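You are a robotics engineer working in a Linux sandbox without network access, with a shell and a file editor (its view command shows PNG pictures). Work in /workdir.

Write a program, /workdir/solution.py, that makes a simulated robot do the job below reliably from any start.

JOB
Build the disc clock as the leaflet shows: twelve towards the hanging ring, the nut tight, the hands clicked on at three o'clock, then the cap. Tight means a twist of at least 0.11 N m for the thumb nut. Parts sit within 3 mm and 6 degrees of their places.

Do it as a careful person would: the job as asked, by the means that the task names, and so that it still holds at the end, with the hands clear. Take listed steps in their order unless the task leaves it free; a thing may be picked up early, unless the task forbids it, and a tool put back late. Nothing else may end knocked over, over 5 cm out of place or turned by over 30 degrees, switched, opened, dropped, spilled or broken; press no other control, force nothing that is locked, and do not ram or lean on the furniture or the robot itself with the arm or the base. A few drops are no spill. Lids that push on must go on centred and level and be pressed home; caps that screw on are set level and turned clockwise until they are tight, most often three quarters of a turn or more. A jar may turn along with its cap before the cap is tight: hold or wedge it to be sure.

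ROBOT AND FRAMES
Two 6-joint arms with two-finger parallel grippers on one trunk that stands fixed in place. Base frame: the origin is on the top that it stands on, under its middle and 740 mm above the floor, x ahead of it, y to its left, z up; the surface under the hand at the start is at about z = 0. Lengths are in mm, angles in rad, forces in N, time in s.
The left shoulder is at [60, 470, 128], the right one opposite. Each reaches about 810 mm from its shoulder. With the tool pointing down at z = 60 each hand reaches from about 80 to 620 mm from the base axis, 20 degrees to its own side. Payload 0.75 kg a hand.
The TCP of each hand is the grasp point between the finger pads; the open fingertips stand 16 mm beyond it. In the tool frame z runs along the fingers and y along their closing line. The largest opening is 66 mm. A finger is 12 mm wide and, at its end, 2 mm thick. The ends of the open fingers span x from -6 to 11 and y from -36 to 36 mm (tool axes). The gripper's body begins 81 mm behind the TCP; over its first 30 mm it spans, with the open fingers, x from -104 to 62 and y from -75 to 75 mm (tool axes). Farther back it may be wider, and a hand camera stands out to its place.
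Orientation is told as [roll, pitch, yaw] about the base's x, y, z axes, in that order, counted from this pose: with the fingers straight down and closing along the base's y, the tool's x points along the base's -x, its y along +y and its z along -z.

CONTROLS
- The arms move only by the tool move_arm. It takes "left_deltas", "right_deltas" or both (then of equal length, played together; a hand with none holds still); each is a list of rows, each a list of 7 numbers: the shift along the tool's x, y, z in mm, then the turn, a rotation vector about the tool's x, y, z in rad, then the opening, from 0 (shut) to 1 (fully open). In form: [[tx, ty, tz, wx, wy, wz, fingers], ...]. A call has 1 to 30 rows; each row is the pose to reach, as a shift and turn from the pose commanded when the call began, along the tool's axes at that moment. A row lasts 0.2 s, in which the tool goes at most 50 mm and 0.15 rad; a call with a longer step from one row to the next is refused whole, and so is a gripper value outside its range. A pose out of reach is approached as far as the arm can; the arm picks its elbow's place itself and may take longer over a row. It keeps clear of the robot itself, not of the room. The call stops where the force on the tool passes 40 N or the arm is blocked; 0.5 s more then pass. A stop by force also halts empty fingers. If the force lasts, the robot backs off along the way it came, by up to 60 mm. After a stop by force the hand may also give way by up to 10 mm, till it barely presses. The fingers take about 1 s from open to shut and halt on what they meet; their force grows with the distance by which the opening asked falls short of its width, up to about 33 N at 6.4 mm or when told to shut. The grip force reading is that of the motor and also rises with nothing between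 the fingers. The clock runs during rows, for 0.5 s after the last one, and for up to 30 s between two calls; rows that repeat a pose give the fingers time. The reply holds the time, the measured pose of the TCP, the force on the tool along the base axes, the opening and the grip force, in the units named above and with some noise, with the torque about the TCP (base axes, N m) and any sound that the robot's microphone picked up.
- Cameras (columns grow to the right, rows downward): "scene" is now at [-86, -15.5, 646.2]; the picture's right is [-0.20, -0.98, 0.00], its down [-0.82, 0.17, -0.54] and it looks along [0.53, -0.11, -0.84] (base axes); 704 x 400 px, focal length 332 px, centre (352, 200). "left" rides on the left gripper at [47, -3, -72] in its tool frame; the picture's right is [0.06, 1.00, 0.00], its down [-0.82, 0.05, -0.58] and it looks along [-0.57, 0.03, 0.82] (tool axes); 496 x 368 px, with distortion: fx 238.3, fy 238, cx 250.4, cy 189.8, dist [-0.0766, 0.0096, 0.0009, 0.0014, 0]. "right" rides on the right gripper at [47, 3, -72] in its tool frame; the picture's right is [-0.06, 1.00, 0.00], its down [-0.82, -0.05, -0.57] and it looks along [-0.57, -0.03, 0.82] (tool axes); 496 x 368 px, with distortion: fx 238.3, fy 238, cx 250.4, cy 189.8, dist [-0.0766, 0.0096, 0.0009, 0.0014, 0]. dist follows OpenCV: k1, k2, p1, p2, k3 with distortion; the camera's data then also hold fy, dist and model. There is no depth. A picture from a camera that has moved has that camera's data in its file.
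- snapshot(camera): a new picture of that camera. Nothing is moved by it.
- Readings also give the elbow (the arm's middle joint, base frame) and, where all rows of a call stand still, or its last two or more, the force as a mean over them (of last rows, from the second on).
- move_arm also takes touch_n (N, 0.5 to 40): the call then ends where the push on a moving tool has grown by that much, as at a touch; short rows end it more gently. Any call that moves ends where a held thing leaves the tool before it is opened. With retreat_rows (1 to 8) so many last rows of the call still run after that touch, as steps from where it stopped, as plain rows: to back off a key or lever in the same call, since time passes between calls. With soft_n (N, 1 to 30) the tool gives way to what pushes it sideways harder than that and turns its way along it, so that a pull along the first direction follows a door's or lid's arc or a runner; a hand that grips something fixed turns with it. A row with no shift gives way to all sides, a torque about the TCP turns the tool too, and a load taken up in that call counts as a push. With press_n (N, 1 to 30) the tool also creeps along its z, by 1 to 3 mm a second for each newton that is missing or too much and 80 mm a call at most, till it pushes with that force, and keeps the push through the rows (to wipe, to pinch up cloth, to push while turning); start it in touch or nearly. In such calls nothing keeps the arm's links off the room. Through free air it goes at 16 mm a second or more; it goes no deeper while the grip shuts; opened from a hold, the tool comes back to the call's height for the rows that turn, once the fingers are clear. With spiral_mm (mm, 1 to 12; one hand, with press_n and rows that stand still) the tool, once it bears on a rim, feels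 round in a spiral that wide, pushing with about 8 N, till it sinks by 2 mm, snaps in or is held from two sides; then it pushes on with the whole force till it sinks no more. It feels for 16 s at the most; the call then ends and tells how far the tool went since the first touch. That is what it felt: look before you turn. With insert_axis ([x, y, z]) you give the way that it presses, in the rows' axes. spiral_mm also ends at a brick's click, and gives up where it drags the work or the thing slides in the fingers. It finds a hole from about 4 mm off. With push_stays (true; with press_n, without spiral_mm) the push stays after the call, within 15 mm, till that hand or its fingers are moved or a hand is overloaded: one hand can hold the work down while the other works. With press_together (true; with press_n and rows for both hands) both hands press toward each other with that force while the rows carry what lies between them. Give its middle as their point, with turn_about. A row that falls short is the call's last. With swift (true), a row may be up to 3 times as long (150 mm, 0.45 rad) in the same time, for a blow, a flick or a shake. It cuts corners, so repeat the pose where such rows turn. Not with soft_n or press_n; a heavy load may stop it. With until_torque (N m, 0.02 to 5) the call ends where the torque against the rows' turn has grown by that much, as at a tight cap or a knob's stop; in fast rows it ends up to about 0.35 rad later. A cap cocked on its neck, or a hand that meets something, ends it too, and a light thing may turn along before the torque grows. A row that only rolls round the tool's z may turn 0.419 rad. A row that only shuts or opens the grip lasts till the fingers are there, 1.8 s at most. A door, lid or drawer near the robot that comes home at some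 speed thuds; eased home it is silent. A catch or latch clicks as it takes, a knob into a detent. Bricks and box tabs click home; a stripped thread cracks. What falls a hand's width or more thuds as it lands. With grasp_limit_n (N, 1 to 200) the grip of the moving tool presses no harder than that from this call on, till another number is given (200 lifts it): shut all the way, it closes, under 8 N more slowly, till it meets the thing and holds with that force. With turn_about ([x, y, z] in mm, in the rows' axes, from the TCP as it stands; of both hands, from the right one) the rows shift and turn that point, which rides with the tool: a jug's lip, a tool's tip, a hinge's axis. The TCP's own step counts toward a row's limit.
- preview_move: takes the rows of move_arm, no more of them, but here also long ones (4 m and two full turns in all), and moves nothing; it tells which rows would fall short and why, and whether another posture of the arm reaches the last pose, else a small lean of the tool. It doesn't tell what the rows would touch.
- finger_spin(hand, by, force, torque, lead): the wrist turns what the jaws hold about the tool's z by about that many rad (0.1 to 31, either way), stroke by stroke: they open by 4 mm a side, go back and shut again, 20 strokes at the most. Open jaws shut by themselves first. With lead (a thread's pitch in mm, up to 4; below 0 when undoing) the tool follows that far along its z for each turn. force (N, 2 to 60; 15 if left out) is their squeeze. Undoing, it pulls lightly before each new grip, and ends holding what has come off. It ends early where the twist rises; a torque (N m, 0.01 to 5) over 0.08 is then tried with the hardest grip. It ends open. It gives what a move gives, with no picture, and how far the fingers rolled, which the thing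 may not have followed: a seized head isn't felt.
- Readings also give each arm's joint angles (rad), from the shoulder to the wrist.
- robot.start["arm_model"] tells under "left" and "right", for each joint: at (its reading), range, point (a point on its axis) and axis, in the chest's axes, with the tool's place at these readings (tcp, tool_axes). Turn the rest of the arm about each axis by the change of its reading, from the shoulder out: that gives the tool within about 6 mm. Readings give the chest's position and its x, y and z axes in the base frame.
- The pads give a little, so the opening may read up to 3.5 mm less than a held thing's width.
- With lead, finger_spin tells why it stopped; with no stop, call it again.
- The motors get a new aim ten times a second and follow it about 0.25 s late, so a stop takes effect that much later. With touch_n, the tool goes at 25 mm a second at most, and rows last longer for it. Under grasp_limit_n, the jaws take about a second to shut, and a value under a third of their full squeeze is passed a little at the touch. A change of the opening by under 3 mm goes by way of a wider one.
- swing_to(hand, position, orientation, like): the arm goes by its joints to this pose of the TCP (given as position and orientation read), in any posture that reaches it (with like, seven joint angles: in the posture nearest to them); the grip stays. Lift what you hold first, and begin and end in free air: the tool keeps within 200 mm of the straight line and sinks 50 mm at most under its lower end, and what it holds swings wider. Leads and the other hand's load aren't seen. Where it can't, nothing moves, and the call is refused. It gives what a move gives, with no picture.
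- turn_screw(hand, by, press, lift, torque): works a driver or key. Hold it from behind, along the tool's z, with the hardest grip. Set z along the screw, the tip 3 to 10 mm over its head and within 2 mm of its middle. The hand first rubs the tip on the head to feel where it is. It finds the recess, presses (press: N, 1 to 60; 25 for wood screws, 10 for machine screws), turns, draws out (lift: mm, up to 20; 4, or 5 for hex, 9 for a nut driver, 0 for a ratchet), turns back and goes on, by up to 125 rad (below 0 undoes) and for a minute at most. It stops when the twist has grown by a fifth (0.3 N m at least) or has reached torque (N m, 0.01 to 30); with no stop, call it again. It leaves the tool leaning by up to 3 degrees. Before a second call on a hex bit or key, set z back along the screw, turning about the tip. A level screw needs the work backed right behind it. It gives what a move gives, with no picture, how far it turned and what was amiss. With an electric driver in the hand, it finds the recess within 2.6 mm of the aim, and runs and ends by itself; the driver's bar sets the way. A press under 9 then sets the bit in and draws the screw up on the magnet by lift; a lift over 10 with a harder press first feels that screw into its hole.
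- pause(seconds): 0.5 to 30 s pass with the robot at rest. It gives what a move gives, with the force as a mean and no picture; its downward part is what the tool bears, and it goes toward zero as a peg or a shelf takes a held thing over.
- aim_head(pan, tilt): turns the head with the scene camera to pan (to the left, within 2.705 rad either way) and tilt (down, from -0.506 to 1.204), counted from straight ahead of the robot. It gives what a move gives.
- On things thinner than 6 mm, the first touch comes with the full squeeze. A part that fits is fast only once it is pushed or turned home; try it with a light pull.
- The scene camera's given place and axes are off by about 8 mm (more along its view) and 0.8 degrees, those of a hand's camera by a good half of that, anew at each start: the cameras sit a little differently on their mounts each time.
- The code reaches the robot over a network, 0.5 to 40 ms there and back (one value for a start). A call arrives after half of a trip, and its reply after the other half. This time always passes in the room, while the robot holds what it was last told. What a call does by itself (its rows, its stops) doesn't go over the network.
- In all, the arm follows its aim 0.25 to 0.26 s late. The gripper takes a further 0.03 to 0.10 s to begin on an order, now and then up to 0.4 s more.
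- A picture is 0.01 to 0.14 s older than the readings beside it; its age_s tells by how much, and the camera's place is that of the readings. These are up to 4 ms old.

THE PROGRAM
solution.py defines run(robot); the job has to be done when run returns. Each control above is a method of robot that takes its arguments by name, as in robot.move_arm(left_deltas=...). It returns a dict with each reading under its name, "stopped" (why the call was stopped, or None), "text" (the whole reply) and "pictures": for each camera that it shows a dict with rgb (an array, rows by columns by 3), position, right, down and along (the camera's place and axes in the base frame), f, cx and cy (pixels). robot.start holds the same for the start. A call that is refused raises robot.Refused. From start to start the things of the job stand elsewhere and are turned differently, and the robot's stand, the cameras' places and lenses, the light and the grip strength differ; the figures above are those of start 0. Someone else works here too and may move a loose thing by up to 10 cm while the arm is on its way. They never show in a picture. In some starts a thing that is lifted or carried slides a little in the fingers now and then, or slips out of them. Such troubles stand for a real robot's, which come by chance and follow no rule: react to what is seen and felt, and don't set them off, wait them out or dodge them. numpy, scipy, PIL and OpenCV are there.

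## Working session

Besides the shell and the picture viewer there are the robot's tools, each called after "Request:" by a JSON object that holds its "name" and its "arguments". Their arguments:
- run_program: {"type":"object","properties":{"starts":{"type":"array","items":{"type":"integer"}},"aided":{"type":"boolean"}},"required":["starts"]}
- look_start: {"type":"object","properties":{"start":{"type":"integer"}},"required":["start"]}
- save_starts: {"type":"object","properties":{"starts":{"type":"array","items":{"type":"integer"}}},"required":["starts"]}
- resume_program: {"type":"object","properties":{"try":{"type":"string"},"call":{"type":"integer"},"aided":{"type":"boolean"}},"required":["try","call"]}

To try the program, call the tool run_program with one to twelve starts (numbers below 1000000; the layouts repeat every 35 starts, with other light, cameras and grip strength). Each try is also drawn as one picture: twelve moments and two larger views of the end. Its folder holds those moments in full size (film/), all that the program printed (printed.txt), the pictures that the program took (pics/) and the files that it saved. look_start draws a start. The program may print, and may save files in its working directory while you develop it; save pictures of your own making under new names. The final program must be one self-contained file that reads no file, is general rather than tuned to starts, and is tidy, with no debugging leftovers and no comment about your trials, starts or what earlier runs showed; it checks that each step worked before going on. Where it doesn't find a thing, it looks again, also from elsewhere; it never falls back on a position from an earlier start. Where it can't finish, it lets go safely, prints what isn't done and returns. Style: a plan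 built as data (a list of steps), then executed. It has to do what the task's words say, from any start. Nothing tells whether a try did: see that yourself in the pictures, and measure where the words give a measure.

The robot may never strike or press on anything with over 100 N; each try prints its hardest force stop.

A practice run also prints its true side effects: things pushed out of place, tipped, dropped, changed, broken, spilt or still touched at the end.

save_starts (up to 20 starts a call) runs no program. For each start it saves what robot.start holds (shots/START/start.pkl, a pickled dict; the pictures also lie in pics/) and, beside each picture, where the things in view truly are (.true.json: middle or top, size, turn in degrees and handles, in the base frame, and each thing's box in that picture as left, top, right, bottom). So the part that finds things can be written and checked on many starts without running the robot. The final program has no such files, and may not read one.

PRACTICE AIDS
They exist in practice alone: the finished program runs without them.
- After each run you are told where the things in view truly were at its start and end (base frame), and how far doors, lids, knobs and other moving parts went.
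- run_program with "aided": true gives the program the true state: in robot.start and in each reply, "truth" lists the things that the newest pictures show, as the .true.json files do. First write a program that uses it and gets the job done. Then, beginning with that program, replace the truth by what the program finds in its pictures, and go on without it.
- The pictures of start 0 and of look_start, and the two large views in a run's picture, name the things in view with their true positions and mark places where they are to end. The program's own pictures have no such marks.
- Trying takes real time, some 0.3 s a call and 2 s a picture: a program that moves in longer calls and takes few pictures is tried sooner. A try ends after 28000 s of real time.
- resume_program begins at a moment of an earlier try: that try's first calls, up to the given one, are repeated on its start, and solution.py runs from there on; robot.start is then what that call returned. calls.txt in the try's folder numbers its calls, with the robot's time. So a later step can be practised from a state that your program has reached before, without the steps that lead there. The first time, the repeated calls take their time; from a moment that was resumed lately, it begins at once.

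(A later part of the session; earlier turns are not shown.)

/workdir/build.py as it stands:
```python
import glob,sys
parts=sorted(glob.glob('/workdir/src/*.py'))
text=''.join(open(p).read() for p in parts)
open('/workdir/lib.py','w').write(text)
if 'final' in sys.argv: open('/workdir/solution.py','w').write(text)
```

View /workdir/tmp/a.png

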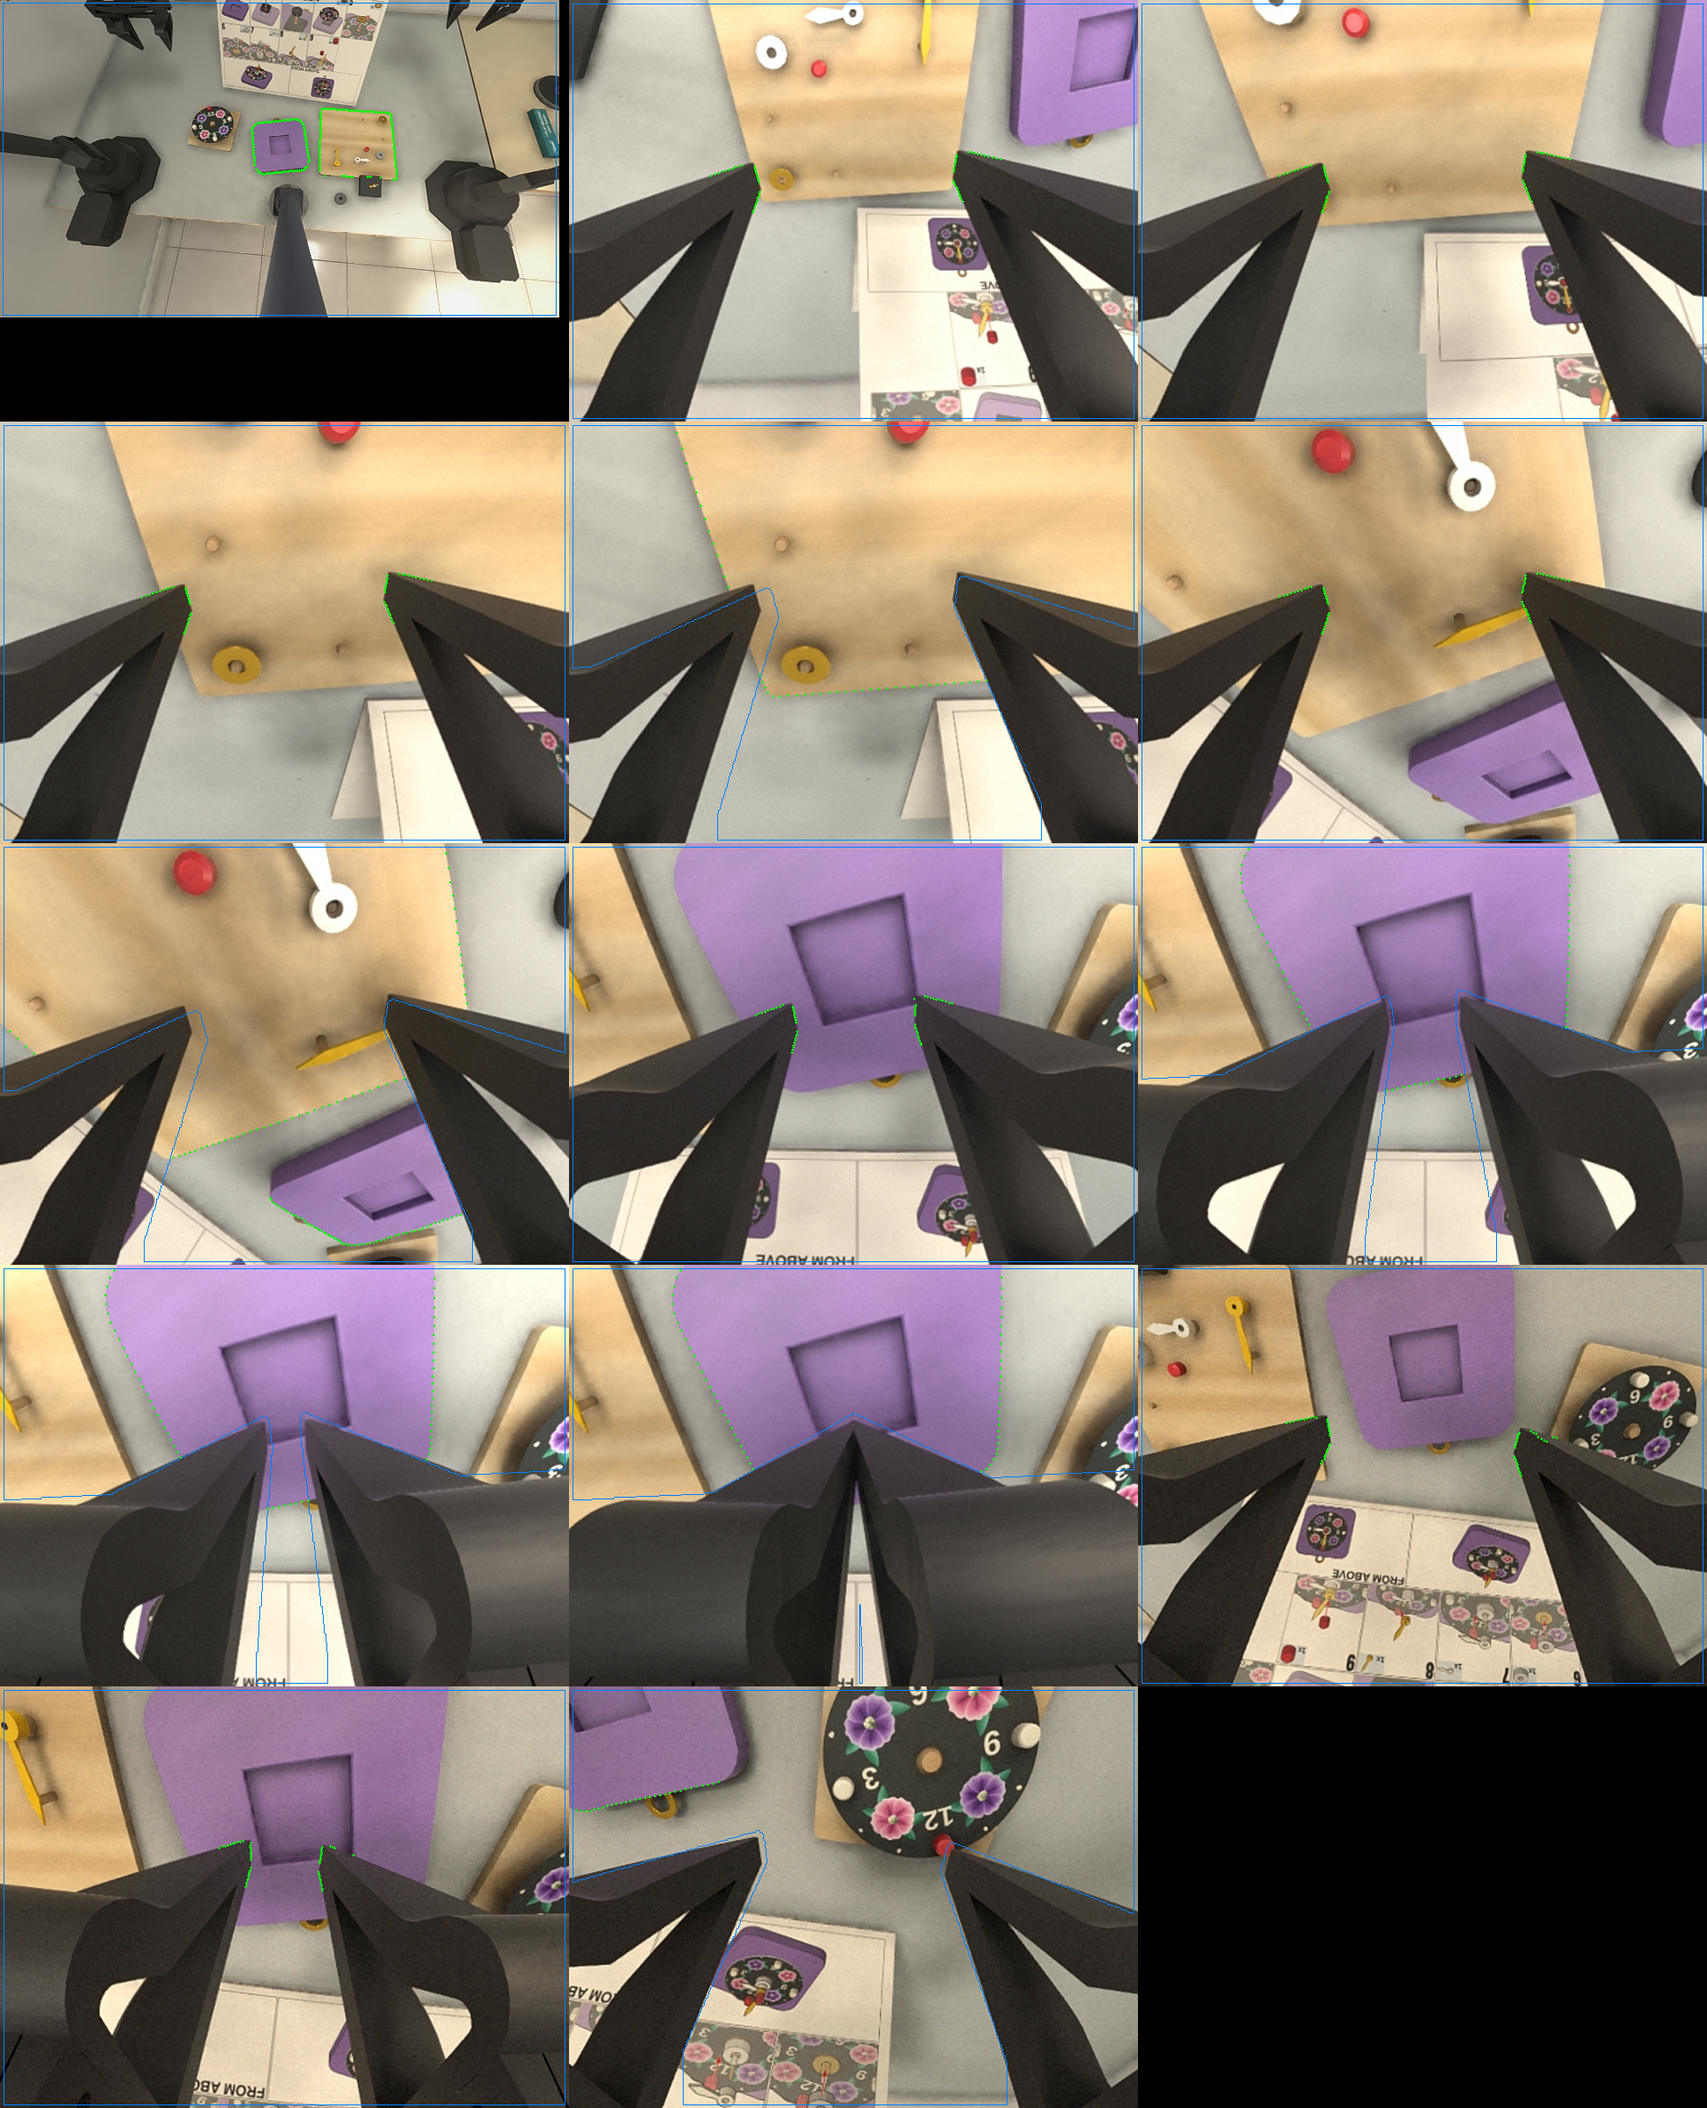

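```bash
cd /workdir && ls && wc -l src/*.py build.py dbg.py dev.py t1.py
```

```text
__pycache__
an1.py
an2.py
an3.py
an4.py
an5.py
an6.py
an7.py
an8.py
an9.py
build.py
dbg.py
dev.py
grid.py
kin.py
lib.py
mont.py
mont2.py
pics
runs
shots
solution.py
src
start0
t1.py
tab.py
tmp
vis.py
  120 src/a_geometry.py
  190 src/b_picture.py
  215 src/c_survey.py
    5 build.py
   24 dbg.py
   27 dev.py
   24 t1.py
  605 total
```

```bash
cd /workdir && cat src/a_geometry.py src/b_picture.py
```

```text
"""Builds the disc clock with a two-armed robot.

The head camera tells roughly where things lie. The hand cameras fit outlines to
their pictures, which locates each part and at the same time calibrates the arms
against the plaque and the parts board. PLAN, at the end, lists the steps.
Lengths are in mm and angles in rad. A frame is a 4 x 4 matrix.
"""
import cv2
import numpy as np
from scipy.spatial.transform import Rotation

DEG = np.pi / 180
UP = np.array([0.0, 0.0, 1.0])
FINGERS_DOWN = np.diag([-1.0, 1.0, -1.0])


class Trouble(Exception):
    """Something did not work out; the text says what."""


# ---------------------------------------------------------------- geometry

def turn(vector):
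    return cv2.Rodrigues(np.asarray(vector, float))[0]


def turn_vector(matrix):
    return Rotation.from_matrix(matrix).as_rotvec()


def frame(position=(0, 0, 0), rotation=np.eye(3)):
    result = np.eye(4)
    result[:3, :3], result[:3, 3] = rotation, position
    return result


def level_frame(position, yaw=0.0):
    return frame(position, turn(UP * yaw))


def tool_frame(position, yaw):
    """The frame of a tool that points straight down."""
    return frame(position, turn(UP * yaw) @ FINGERS_DOWN)


def inverse(a):
    return frame(-a[:3, :3].T @ a[:3, 3], a[:3, :3].T)


def placed(a, points):
    return np.asarray(points, float) @ a[:3, :3].T + a[:3, 3]


def shifted(a, shift):
    return frame(a[:3, 3] + shift, a[:3, :3])


def nudged(a, step):
    """Frame a, shifted by step[:3] and turned about its origin by step[3:]."""
    return frame(a[:3, 3] + step[:3], turn(step[3:]) @ a[:3, :3])


def difference(a, b):
    """The step that nudges frame a onto frame b."""
    return np.r_[b[:3, 3] - a[:3, 3], turn_vector(b[:3, :3] @ a[:3, :3].T)]


def length(vector):
    return float(np.linalg.norm(vector))


def unit(vectors):
    vectors = np.asarray(vectors, float)
    return vectors / np.maximum(np.linalg.norm(vectors, axis=-1, keepdims=True), 1e-9)


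def wrapped(angle, period=2 * np.pi):
    return (angle + period / 2) % period - period / 2


def heading(a):
    """The direction of the frame's x axis, seen from above."""
    return float(np.arctan2(a[1, 0], a[0, 0]))


def tool_yaw(a):
    return float(np.arctan2(-a[1, 0], -a[0, 0]))


def lean(a):
    """The angle between the frame's z axis and the vertical."""
    return float(np.arccos(min(1.0, abs(a[2, 2]))))


def bearing(angle):
    return np.array([np.cos(angle), np.sin(angle), 0.0])


def circle(radius, count):
    """Points and outward normals of a circle."""
    angles = (np.arange(count) + 0.5) * 2 * np.pi / count
    normals = np.c_[np.cos(angles), np.sin(angles)]
    return radius * normals, normals


def square(half, corner, spacing):
    """Points and outward normals of a square with round corners."""
    count = round(2 * (half - corner) / spacing)
    along = ((np.arange(count) + 0.5) / count * 2 - 1) * (half - corner)
    count = max(1, round(corner * np.pi / 2 / spacing))
    angles = (np.arange(count) + 0.5) / count * np.pi / 2
    arc = np.c_[np.cos(angles), np.sin(angles)]
    points = np.r_[np.c_[np.full_like(along, half), along], half - corner + corner * arc]
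    normals = np.r_[np.tile([1.0, 0.0], (len(along), 1)), arc]
    quarters = [turn(UP * k * np.pi / 2)[:2, :2] for k in range(4)]
    return np.vstack([points @ q.T for q in quarters]), np.vstack([normals @ q.T for q in quarters])


def at_height(points, height):
    return np.c_[points, np.broadcast_to(height, len(points))]


# ---------------------------------------------------------------- pictures

FINGER_END = 16.0                    # how far the fingertips stand beyond the TCP
FINGER_FRONT, FINGER_BACK = 8.45, -1.5   # the ends of a fingertip along the tool's x


def brightness(colours):
    return np.log(colours.mean(-1) + 8)


def darkness(colours):
    return -brightness(colours)


def purpleness(colours):
    return ((colours[..., 0] + colours[..., 2]) / 2 - colours[..., 1]) / (colours.mean(-1) + 10)


def warmth(colours):
    return (colours[..., 0] - colours[..., 2]) / (colours.mean(-1) + 10)


class Picture:
    """A camera's picture with its lens. Its true frame, camera, is set by the survey."""

    def __init__(self, name, data, width=None):
        self.name, self.width = name, width
        self.rgb = np.asarray(data["rgb"], np.float32)
        self.focal = np.array([data["f"], data.get("fy", data["f"])])
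        self.centre = np.array([data["cx"], data["cy"]])
        self.distortion = np.array(data.get("dist", np.zeros(5)), float)
        axes = np.c_[data["right"], data["down"], data["along"]]
        self.read = frame(data["position"], Rotation.from_matrix(axes).as_matrix())
        self.camera = self.read
        self.tool = None
        self.clear = np.zeros(self.rgb.shape[:2], np.uint8)
        self.clear[3:-3, 3:-3] = 1

    def pixels(self, points):
        """Where points, given in the camera's frame, show in the picture."""
        depth = np.maximum(points[..., 2], 1e-3)
        x, y = points[..., 0] / depth, points[..., 1] / depth
        r2 = np.minimum(x * x + y * y, 2.6)
        k1, k2, p1, p2, k3 = self.distortion
        gain = 1 + r2 * (k1 + r2 * (k2 + r2 * k3))
        bent = np.stack([x * gain + 2 * p1 * x * y + p2 * (r2 + 2 * x * x),
                         y * gain + p1 * (r2 + 2 * y * y) + 2 * p2 * x * y], -1)
        return np.clip(bent * self.focal + self.centre, -2e4, 2e4)

    def project(self, points):
        """Where points, given in the base frame, show in the picture."""
        return self.pixels(placed(inverse(self.camera), points))

    def colours(self, pixels):
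        pixels = np.asarray(pixels, np.float32)
        grid = pixels if pixels.ndim == 3 else pixels[None]
        found = cv2.remap(self.rgb, grid, None, cv2.INTER_LINEAR, borderMode=cv2.BORDER_REPLICATE)
        return found if pixels.ndim == 3 else found[0]

    def shows(self, pixels):
        """Which pixels lie in the picture and are not hidden."""
        rows, columns = self.clear.shape
        index = np.rint(pixels).astype(int)
        return self.clear[np.clip(index[..., 1], 0, rows - 1), np.clip(index[..., 0], 0, columns - 1)] > 0

    def hide(self, polygon, margin=2):
        corners = [np.rint(polygon).astype(np.int32)]
        cv2.fillPoly(self.clear, corners, 0)
        cv2.polylines(self.clear, corners, True, 0, 2 * margin + 1)

    def hide_fingers(self, mount):
        """Marks what the fingers and their carriage cover; mount is the camera in the tool's frame."""
        view = inverse(mount)
        for side in (-1, 1):
            front = np.array([FINGER_FRONT, side * self.width / 2, FINGER_END])
            back = np.array([FINGER_BACK, side * self.width / 2, FINGER_END])
            outer = front + [6.0, side * 24.0, -46.0]
            edge = self.pixels(placed(view, [outer + [0, side * 60, 0], outer, front, back,
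                                             back + [-11.0, side * 1.0, -62.0]]))
            far = self.centre[0] + side * 900
            self.hide(np.r_[edge, [[edge[-1, 0], 600], [far, 600], [far, edge[0, 1]]]])

    def trace(self, pixels, normals, quality, contrast, reach):
        """Follows each outward normal to where quality drops most.

        Returns the edge's pixels, to a fraction, and which of them are good.
        """
        steps = np.arange(-reach - 3, reach + 3.01, 0.5)
        line = pixels[:, None] + normals[:, None] * steps[:, None]
        across = np.c_[-normals[:, 1], normals[:, 0]][:, None] * 0.8
        profile = (self.colours(line - across) + self.colours(line) + self.colours(line + across)) / 3
        value = quality(profile)
        drop = value[:, 2:-10] - value[:, 10:-2]
        drop = drop + 0.5 * (value[:, 4:-8] - value[:, 8:-4])
        seen = self.shows(line)
        drop[~(seen[:, 2:-10] & seen[:, 10:-2])] = 0
        best = (drop * (1 - 0.3 * (steps[6:-6] / reach) ** 2)).argmax(1)
        each = np.arange(len(pixels))
        window = profile[each[:, None], best[:, None] + np.arange(1, 12)]
        inside, outside = window[:, :2].mean(1), window[:, -2:].mean(1)
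        step = inside - outside
        share = ((window - outside[:, None]) * step[:, None]).sum(-1) / ((step * step).sum(-1)[:, None] + 1e-6)
        share = np.clip(share, -0.2, 1.2)
        offset = (share.sum(1) - (share[:, 0] + share[:, -1]) / 2) / 2 - 2.5
        good = (drop[each, best] > 1.3 * contrast) & (np.abs(offset) < 1.5)
        return pixels + normals * (steps[best + 6] + offset)[:, None], good


class Edge:
    """A stretch of outline: points and outward normals in a thing's own frame."""

    def __init__(self, points, normals, quality, contrast, noise=0.5, tangents=None):
        self.points = np.asarray(points, float).reshape(-1, 3)
        self.normals = np.asarray(normals, float).reshape(-1, 3)
        self.tangents = np.cross(UP, self.normals) if tangents is None else np.asarray(tangents, float)
        self.quality, self.contrast, self.noise = quality, contrast, noise

    def find(self, picture, view, reach):
        """Looks for the edge around where view (thing to camera) puts it."""
        points = placed(view, self.points)
        pixels = picture.pixels(points)
        use = picture.shows(pixels) & (points[:, 2] > 20)
        self.expected = int(use.sum())
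        self.used, self.found, self.across = np.zeros((0, 3)), np.zeros((0, 2)), np.zeros((0, 2))
        if self.expected:
            points, pixels, axes = points[use], pixels[use], view[:3, :3].T
            along = unit(picture.pixels(points + 0.2 * self.tangents[use] @ axes) - pixels)
            across = np.c_[-along[:, 1], along[:, 0]]
            outward = picture.pixels(points + 0.2 * self.normals[use] @ axes) - pixels
            across *= np.sign((outward * across).sum(1))[:, None]
            found, good = picture.trace(pixels, across, self.quality, self.contrast, reach)
            self.used, self.found, self.across = self.points[use][good], found[good], across[good]

    def misses(self, picture, view):
        return ((picture.pixels(placed(view, self.used)) - self.found) * self.across).sum(1)


class Fit:
    """Adjusts parameters, from a guess and its covariance, until outlines lie on a picture's edges.

    views(x) gives, by name, each thing's frame in the camera's; outline(name, view) gives its edges.
    """

    def __init__(self, picture, views, outline, guess, covariance, reaches):
        x, prior = guess.copy(), np.linalg.inv(covariance)
        nudges = np.diag(np.sqrt(np.diag(covariance)) * 1e-3)
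        for reach in reaches:
            now = views(x)
            self.edges = [(name, edge) for name, view in now.items() for edge in outline(name, view)]
            for name, edge in self.edges:
                edge.find(picture, now[name], reach)
            noise = np.concatenate([np.full(len(edge.used), edge.noise) for _, edge in self.edges])
            start, misses = x.copy(), self.misses(picture, now)
            slopes = np.array([(self.misses(picture, views(x + d)) - misses) / d.sum() for d in nudges]).T
            for width in np.geomspace(reach, max(0.35, reach / 6), 6):
                left = misses + slopes @ (x - start)
                weights = 1 / (1 + (left / width) ** 2) ** 2 / (noise * max(1.0, reach / 3)) ** 2
                information = prior + slopes.T @ (slopes * weights[:, None])
                x = x - np.linalg.solve(information, prior @ (x - guess) + slopes.T @ (weights * left))
        self.x, self.covariance = x, np.linalg.inv(information)
        self.surprise = float((x - guess) @ prior @ (x - guess))
        now = views(x)
        self.hits, self.expected = dict.fromkeys(now, 0), dict.fromkeys(now, 0)
        for name, edge in self.edges:
            self.hits[name] += int((np.abs(edge.misses(picture, now[name])) < 0.9).sum())
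            self.expected[name] += edge.expected

    def misses(self, picture, views):
        return np.concatenate([edge.misses(picture, views[name]) for name, edge in self.edges])

    def share(self, name):
        """The part of a thing's visible outline that was found in place."""
        return self.hits[name] / max(self.expected[name], 1)


def facing(view, points, normals):
    """Which walls of an upright prism face the camera."""
    eye = inverse(view)[:3, 3]
    return ((eye[:2] - points) * normals).sum(1) > 0


def silhouette(view, shape, foot, top, quality, contrast, noise=0.5, with_foot=True):
    """The edge of an upright prism against its background."""
    points, normals = shape
    near = facing(view, points, normals)
    use = np.ones(len(points), bool) if with_foot else ~near
    return Edge(at_height(points, np.where(near, foot, top))[use], at_height(normals, 0)[use],
                quality, contrast, noise)
```

```bash
cd /workdir && cat src/c_survey.py build.py dbg.py t1.py dev.py
```

```text
# ---------------------------------------------------------------- calibration

JOINTS = [0, 1, 3, 4, 5, 6]          # the readings list seven joints, of which the third is fixed
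PLAQUE_HALF, PLAQUE_TOP = 74.7, 20.0
BOARD_HALF, BOARD_TOP = 104.8, 9.0
LANDMARKS = {
    "plaque": (square(PLAQUE_HALF, 22.0, 4.0), PLAQUE_TOP, purpleness, 0.12),
    "board": (square(BOARD_HALF, 5.0, 5.0), BOARD_TOP, warmth, 0.14),
}


def read_tool(reply, side):
    orientation = Rotation.from_euler("xyz", reply[side + "_orientation"]).as_matrix()
    return frame(reply[side + "_position"], orientation @ FINGERS_DOWN)


class Chain:
    """An arm's kinematics, as its motors see them."""

    def __init__(self, start, side):
        model = start["arm_model"][side]
        chest = frame(start["chest position"], np.array(start["chest axes"]).T)
        self.zero = np.array(model["at"])[JOINTS]
        self.limits = np.array(model["range"])[JOINTS]
        self.points = placed(chest, np.array(model["point"])[JOINTS])
        self.axes = unit(np.array(model["axis"])[JOINTS] @ chest[:3, :3].T)
        self.tool = chest @ frame(model["tcp"], Rotation.from_matrix(np.array(model["tool_axes"]).T).as_matrix())
        self.shoulder = self.points[1]

    def links(self, joints):
        """How each link has moved since the model's posture."""
        moved, result = np.eye(4), []
        for axis, point, angle in zip(self.axes, self.points, joints - self.zero):
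            rotation = turn(axis * angle)
            moved = moved @ frame(point - rotation @ point, rotation)
            result.append(moved)
        return np.array(result)

    def forward(self, joints):
        return self.links(joints)[-1] @ self.tool

    def jacobian(self, joints):
        """The tool's frame, and how it shifts and turns with each joint."""
        links = self.links(joints)
        tool = links[-1] @ self.tool
        axes = np.einsum("nij,nj->ni", links[:, :3, :3], self.axes)
        points = np.einsum("nij,nj->ni", links[:, :3, :3], self.points) + links[:, :3, 3]
        return tool, np.r_[np.cross(axes, tool[:3, 3] - points).T, axes.T]

    def solve(self, goal, joints):
        """The posture near joints that comes closest to goal."""
        weights = np.repeat([1.0, 300.0], 3)
        for _ in range(40):
            tool, slopes = self.jacobian(joints)
            error, slopes = difference(tool, goal) * weights, slopes * weights[:, None]
            if length(error) < 0.005:
                break
            step = np.linalg.solve(slopes.T @ slopes + (1 + 10 * length(error)) * np.eye(6), slopes.T @ error)
            joints = joints + step * min(1.0, 0.4 / max(np.abs(step).max(), 1e-9))
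            joints[2] = max(joints[2], 0.2)
        return joints


class Survey:
    """A Kalman filter over all that links the readings to the room.

    For each arm it holds six joint offsets, two sags and the hand camera's shift and turn on its
    mount; for the head camera its shift and turn; for plaque and board their x, y and heading.
    """

    ARM_DOUBT = np.r_[np.array([0.7, 1, 1, 2, 2, 2.5, 0.7, 0.7]) * DEG, [4.0] * 3, [0.4 * DEG] * 3]
    BLOCKS = {"left": ARM_DOUBT, "right": ARM_DOUBT, "scene": np.repeat([7.0, 0.8 * DEG], 3),
              "plaque": np.ones(3), "board": np.ones(3)}

    def __init__(self, start):
        ends = np.cumsum([len(doubt) for doubt in self.BLOCKS.values()])
        self.index = {name: np.arange(end - len(doubt), end) for (name, doubt), end in zip(self.BLOCKS.items(), ends)}
        self.x = np.zeros(ends[-1])
        self.covariance = np.diag(np.concatenate(list(self.BLOCKS.values())) ** 2)
        self.chains = {side: Chain(start, side) for side in ("left", "right")}
        self.given_mounts = {side: inverse(read_tool(start, side)) @ Picture(side, start["pictures"][side]).read
                             for side in self.chains}
        self.last_joints = {side: chain.zero for side, chain in self.chains.items()}
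        self.known = set()

    def offsets(self, side, joints, x=None):
        """How far the links stand from what the motors read."""
        own = (self.x if x is None else x)[self.index[side]]
        levers = self.chains[side].jacobian(joints)[1][2, 1:3] / [400, 300]
        return own[:6] + np.r_[0, own[6:8] * levers, 0, 0, 0]

    def tool(self, side, joints, x=None):
        return self.chains[side].forward(joints + self.offsets(side, joints, x))

    def joints_for(self, side, goal, near):
        true = self.chains[side].solve(goal, near + self.offsets(side, near))
        return true - self.offsets(side, true - self.offsets(side, true))

    def mount(self, side, x=None):
        return nudged(self.given_mounts[side], (self.x if x is None else x)[self.index[side]][8:])

    def place(self, name, x=None):
        own = (self.x if x is None else x)[self.index[name]]
        return level_frame([own[0], own[1], 0], own[2])

    def camera(self, picture, x=None):
        if picture.name == "scene":
            return nudged(picture.read, (self.x if x is None else x)[self.index["scene"]])
        return self.tool(picture.name, picture.joints, x) @ self.mount(picture.name, x)

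    def loosen(self, name, doubt):
        index = self.index[name][:len(doubt)]
        self.covariance[index, index] += np.square(doubt)

    def reset(self, name, place, shift_doubt, turn_doubt):
        """Takes a landmark to be about at place, whatever was known of it."""
        index = self.index[name]
        self.x[index] = place[0, 3], place[1, 3], heading(place)
        self.covariance[index], self.covariance[:, index] = 0, 0
        self.loosen(name, [shift_doubt, shift_doubt, turn_doubt])
        self.known.add(name)

    def fit(self, picture, index, views, outline, reaches):
        """Fits the states at index to the picture, without taking the result over."""
        def whole(part):
            x = self.x.copy()
            x[index] = part
            return x
        return Fit(picture, lambda part: views(whole(part)), outline, self.x[index],
                   self.covariance[np.ix_(index, index)], reaches)

    def accept(self, index, fit):
        before = self.covariance[np.ix_(index, index)]
        gain = np.linalg.solve(before, self.covariance[index]).T
        self.x = self.x + gain @ (fit.x - self.x[index])
        self.covariance = self.covariance + gain @ (fit.covariance - before) @ gain.T
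        self.covariance = (self.covariance + self.covariance.T) / 2

    def register(self, picture, joints=None):
        """Gives the picture its frames as far as they are known."""
        if joints is not None:
            side = picture.name
            picture.joints = self.chains[side].solve(picture.read @ inverse(self.given_mounts[side]), joints)
            picture.tool = self.tool(side, picture.joints)
            picture.hide_fingers(self.mount(side))
        picture.camera = self.camera(picture)

    def measure_fingers(self, picture):
        """Finds where the camera sits from the fingertips in its picture. Tells whether that worked."""
        side = picture.name
        edges = []
        for sign in (-1, 1):
            front = np.array([FINGER_FRONT, sign * picture.width / 2, FINGER_END])
            back = np.array([FINGER_BACK, sign * picture.width / 2, FINGER_END])
            for origin, end, normal, spots in (
                    (front, back, [0, -sign, 0], np.linspace(0.2, 0.8, 10)),
                    (front, front + [1.3, sign * 5.2, -10], [1, 0, 0], np.linspace(0.4, 1.4, 10)),
                    (back, back + [-1.8, sign * 0.1, -10], [0, -sign, 0], np.linspace(0.2, 1.2, 10))):
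                edges.append(Edge(origin + spots[:, None] * (end - origin), [normal] * 10, darkness, 0.25,
                                  tangents=[unit(end - origin)] * 10))
        index = self.index[side][8:]
        fit = self.fit(picture, index, lambda x: {"fingers": inverse(self.mount(side, x))},
                       lambda name, view: edges, (30, 16, 8, 4, 2, 2))
        if fit.share("fingers") > 0.75:
            self.accept(index, fit)
        return fit.share("fingers") > 0.75

    def sight_landmarks(self, picture):
        """Corrects everything by the landmarks in the picture. Returns those that were not in place."""
        if picture.name != "scene":
            travelled = length((picture.joints - self.last_joints[picture.name])[:5])
            self.last_joints[picture.name] = picture.joints
            self.loosen(picture.name, np.full(6, (0.02 + 0.1 * min(travelled, 1.0) ** 0.5) * DEG))

        def outline(name, view):
            shape, top, quality, contrast = LANDMARKS[name]
            return [silhouette(view, shape, 0, top, quality, contrast, 0.8, with_foot=picture.name == "scene")]

        names, missing = sorted(self.known), []
        while names:
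            index = np.concatenate([self.index[name] for name in [picture.name] + names])

            def views(x):
                room = inverse(self.camera(picture, x))
                return {name: room @ self.place(name, x) for name in names}
            fit = self.fit(picture, index, views, outline, self.reaches(picture, index, views))
            worst = min(names, key=lambda name: fit.share(name) if fit.hits[name] >= 10 else 0)
            if fit.share(worst) > 0.45 and fit.hits[worst] >= 10:
                self.accept(index, fit)
                break
            names.remove(worst)
            if fit.expected[worst] >= 30:
                missing.append(worst)
        picture.landmarks = {name: fit.hits[name] for name in names}
        picture.camera = self.camera(picture)
        if picture.name != "scene":
            picture.tool = self.tool(picture.name, picture.joints)
        return missing

    def reaches(self, picture, index, views):
        """Search widths in pixels, from what the present doubt calls for down to the finest."""
        root = np.linalg.cholesky(self.covariance[np.ix_(index, index)])
        corners = np.array([[a, b, 10.0] for a in (-70, 70) for b in (-70, 70)])

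        def spots(x):
            return np.concatenate([placed(view, corners) for view in views(x).values()])
        middle, spread = spots(self.x), 0
        for column in root.T:
            x = self.x.copy()
            x[index] += column
            spread = spread + ((spots(x) - middle) ** 2).sum(1)
        widest = 3 * np.median(np.sqrt(spread) / np.linalg.norm(middle, axis=1)) * picture.focal[0]
        return [reach for reach in (40, 24, 14) if reach < 1.7 * widest] + [8, 4, 2, 2]
import glob,sys
parts=sorted(glob.glob('/workdir/src/*.py'))
text=''.join(open(p).read() for p in parts)
open('/workdir/lib.py','w').write(text)
if 'final' in sys.argv: open('/workdir/solution.py','w').write(text)
import pickle,numpy as np,cv2,time
from lib import *
np.set_printoptions(precision=2,suppress=True,linewidth=200)
def truthplace(t):
    a=np.radians(t['yaw']); c=np.array(t['centre'],float)
    if t['name']=='clock plaque': c=c-9*bearing(a+np.pi/2); c[2]=0; return level_frame(c,a+np.pi/2)
    if t['name']=='clock parts board': c[2]=0; return level_frame(c,a+np.pi/2)
    return level_frame(c,a)
def show(pic,fit=None,sc=2,box=None,gamma=1,mask=True,views=None):
    im=cv2.resize((255*(pic.rgb[:,:,::-1]/255)**gamma).astype('u1'),None,fx=sc,fy=sc,interpolation=cv2.INTER_CUBIC)
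    if mask:
        m=cv2.resize(pic.clear,None,fx=sc,fy=sc,interpolation=cv2.INTER_NEAREST)
        cs,_=cv2.findContours(m,cv2.RETR_LIST,cv2.CHAIN_APPROX_SIMPLE); cv2.drawContours(im,cs,-1,(255,128,0),1)
    for f in ([] if fit is None else fit if isinstance(fit,list) else [fit]):
        for n,e in f.edges:
            for a in e.found: cv2.circle(im,tuple(int(v) for v in (a+.5)*sc),1,(0,255,0),-1)
    if box is not None: im=im[max(0,int(box[1]*sc)):int(box[3]*sc),max(0,int(box[0]*sc)):int(box[2]*sc)]
    return im
def tile(ims,cols,out='/workdir/tmp/a.png'):
    H=max(i.shape[0] for i in ims);W=max(i.shape[1] for i in ims)
    ims=[np.pad(i,((0,H-i.shape[0]),(0,W-i.shape[1]),(0,0))) for i in ims]
    while len(ims)%cols: ims.append(ims[0]*0)
    cv2.imwrite(out,np.vstack([np.hstack(ims[i:i+cols]) for i in range(0,len(ims),cols)]))
def label(im,t): im=np.ascontiguousarray(im); cv2.putText(im,str(t),(3,14),0,.5,(0,0,255),1); return im
from dbg import *
import lib
last=[]
_f=Survey.fit
def f(s,*a): r=_f(s,*a); last.append(r); return r
Survey.fit=f
ims=[];SV={}
for s in (1,4,12):
    L,MV,st=pickle.load(open(f'runs/006_start{s}/log.pkl','rb')); S=Survey(st); T={t['name']:t for t in st['truth']}
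    S.reset('plaque',truthplace(T['clock plaque']),.4,.3*DEG); S.reset('board',truthplace(T['clock parts board']),.4,.2*DEG)
    done=set(); SV[s]=[]
    for i,(tag,h,p,r,_) in enumerate(L):
        t=time.time(); pic=Picture(h,p,r.get(h+'_gripper_width'))
        if h!='scene' and h not in done:
            ok=S.measure_fingers(pic); print('fingers',ok,last[-1].share('fingers'),S.x[S.index[h]][8:11])
            if ok: done.add(h)
            if s==4: ims.append(show(pic,last[-1],1.3))
        S.register(pic,None if h=='scene' else np.array(r[h+'_joint angles'])[JOINTS]); c0=pic.camera
        miss=S.sight_landmarks(pic); d=difference(c0,pic.camera); SV[s].append((tag,pic))
        if s==4 or miss: print(s,i,tag,miss,pic.landmarks,last[-1].expected,d[:3],d[3:]/DEG,round(time.time()-t,2))
        if s==4 and i in(0,3,4,6,7,8,44): ims.append(show(pic,last[-1],1.3 if i else .9))
    for h in('left','right'): x=S.x[S.index[h]]; print(h,x[:8]/DEG,x[8:11],x[11:]/DEG)
    SV[s].append(S)
tile(ims,3); pickle.dump(SV,open('tmp/sv.pkl','wb'))
import numpy as np, pickle, os, time, sys
from scipy.spatial.transform import Rotation as Rot
R0=np.diag([-1.,1,-1])
def Rof(o): return Rot.from_euler('xyz',o).as_matrix()@R0
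class D:
    def __init__(s,robot):
        s.robot=robot; s.r=robot.start; s.LOG=[]; s.MV=[]
        s.cmd={h:s.pose(h) for h in ('left','right')}; s.g={'left':1,'right':1}
        s.T={t['name']:t for t in robot.start.get('truth',[])}
    def pose(s,h): return np.array(s.r[h+'_position']),Rof(s.r[h+'_orientation'])
    def rel(s,h,d,w=(0,0,0),n=None,hold=0,tag='',**k):
        P,R=s.cmd[h]; d=np.array(d,float); w=np.array(w,float)
        dl=R.T@d; wl=R.T@w
        n=n or int(max(np.linalg.norm(d)/30,np.linalg.norm(w)/0.12))+1
        rows=[list(np.r_[dl*(i+1)/n,wl*(i+1)/n,s.g[h]]) for i in range(n)]; rows+=[rows[-1]]*hold
        s.r=s.robot.move_arm(**{h+'_deltas':rows},**k)
        s.cmd[h]=(P+d,Rot.from_rotvec(w).as_matrix()@R)
        s.MV.append((tag,h,s.cmd[h],{k:v for k,v in s.r.items() if k not in('pictures','truth')}))
        return s.r
    def go(s,h,p,o,**k):
        P,R=s.cmd[h]; R1=Rof(o) if np.ndim(o)==1 else o
        return s.rel(h,np.array(p)-P,Rot.from_matrix(R1@R.T).as_rotvec(),**k)
    def snap(s,h,tag=''):
        r=s.robot.snapshot(camera=h)
        s.LOG.append((tag,h,dict(r['pictures'][h]),{k:v for k,v in s.r.items() if k!='pictures'},r.get('truth')))
        return r
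    def save(s): pickle.dump((s.LOG,s.MV,{k:v for k,v in s.robot.start.items()}),open('log.pkl','wb'))
```

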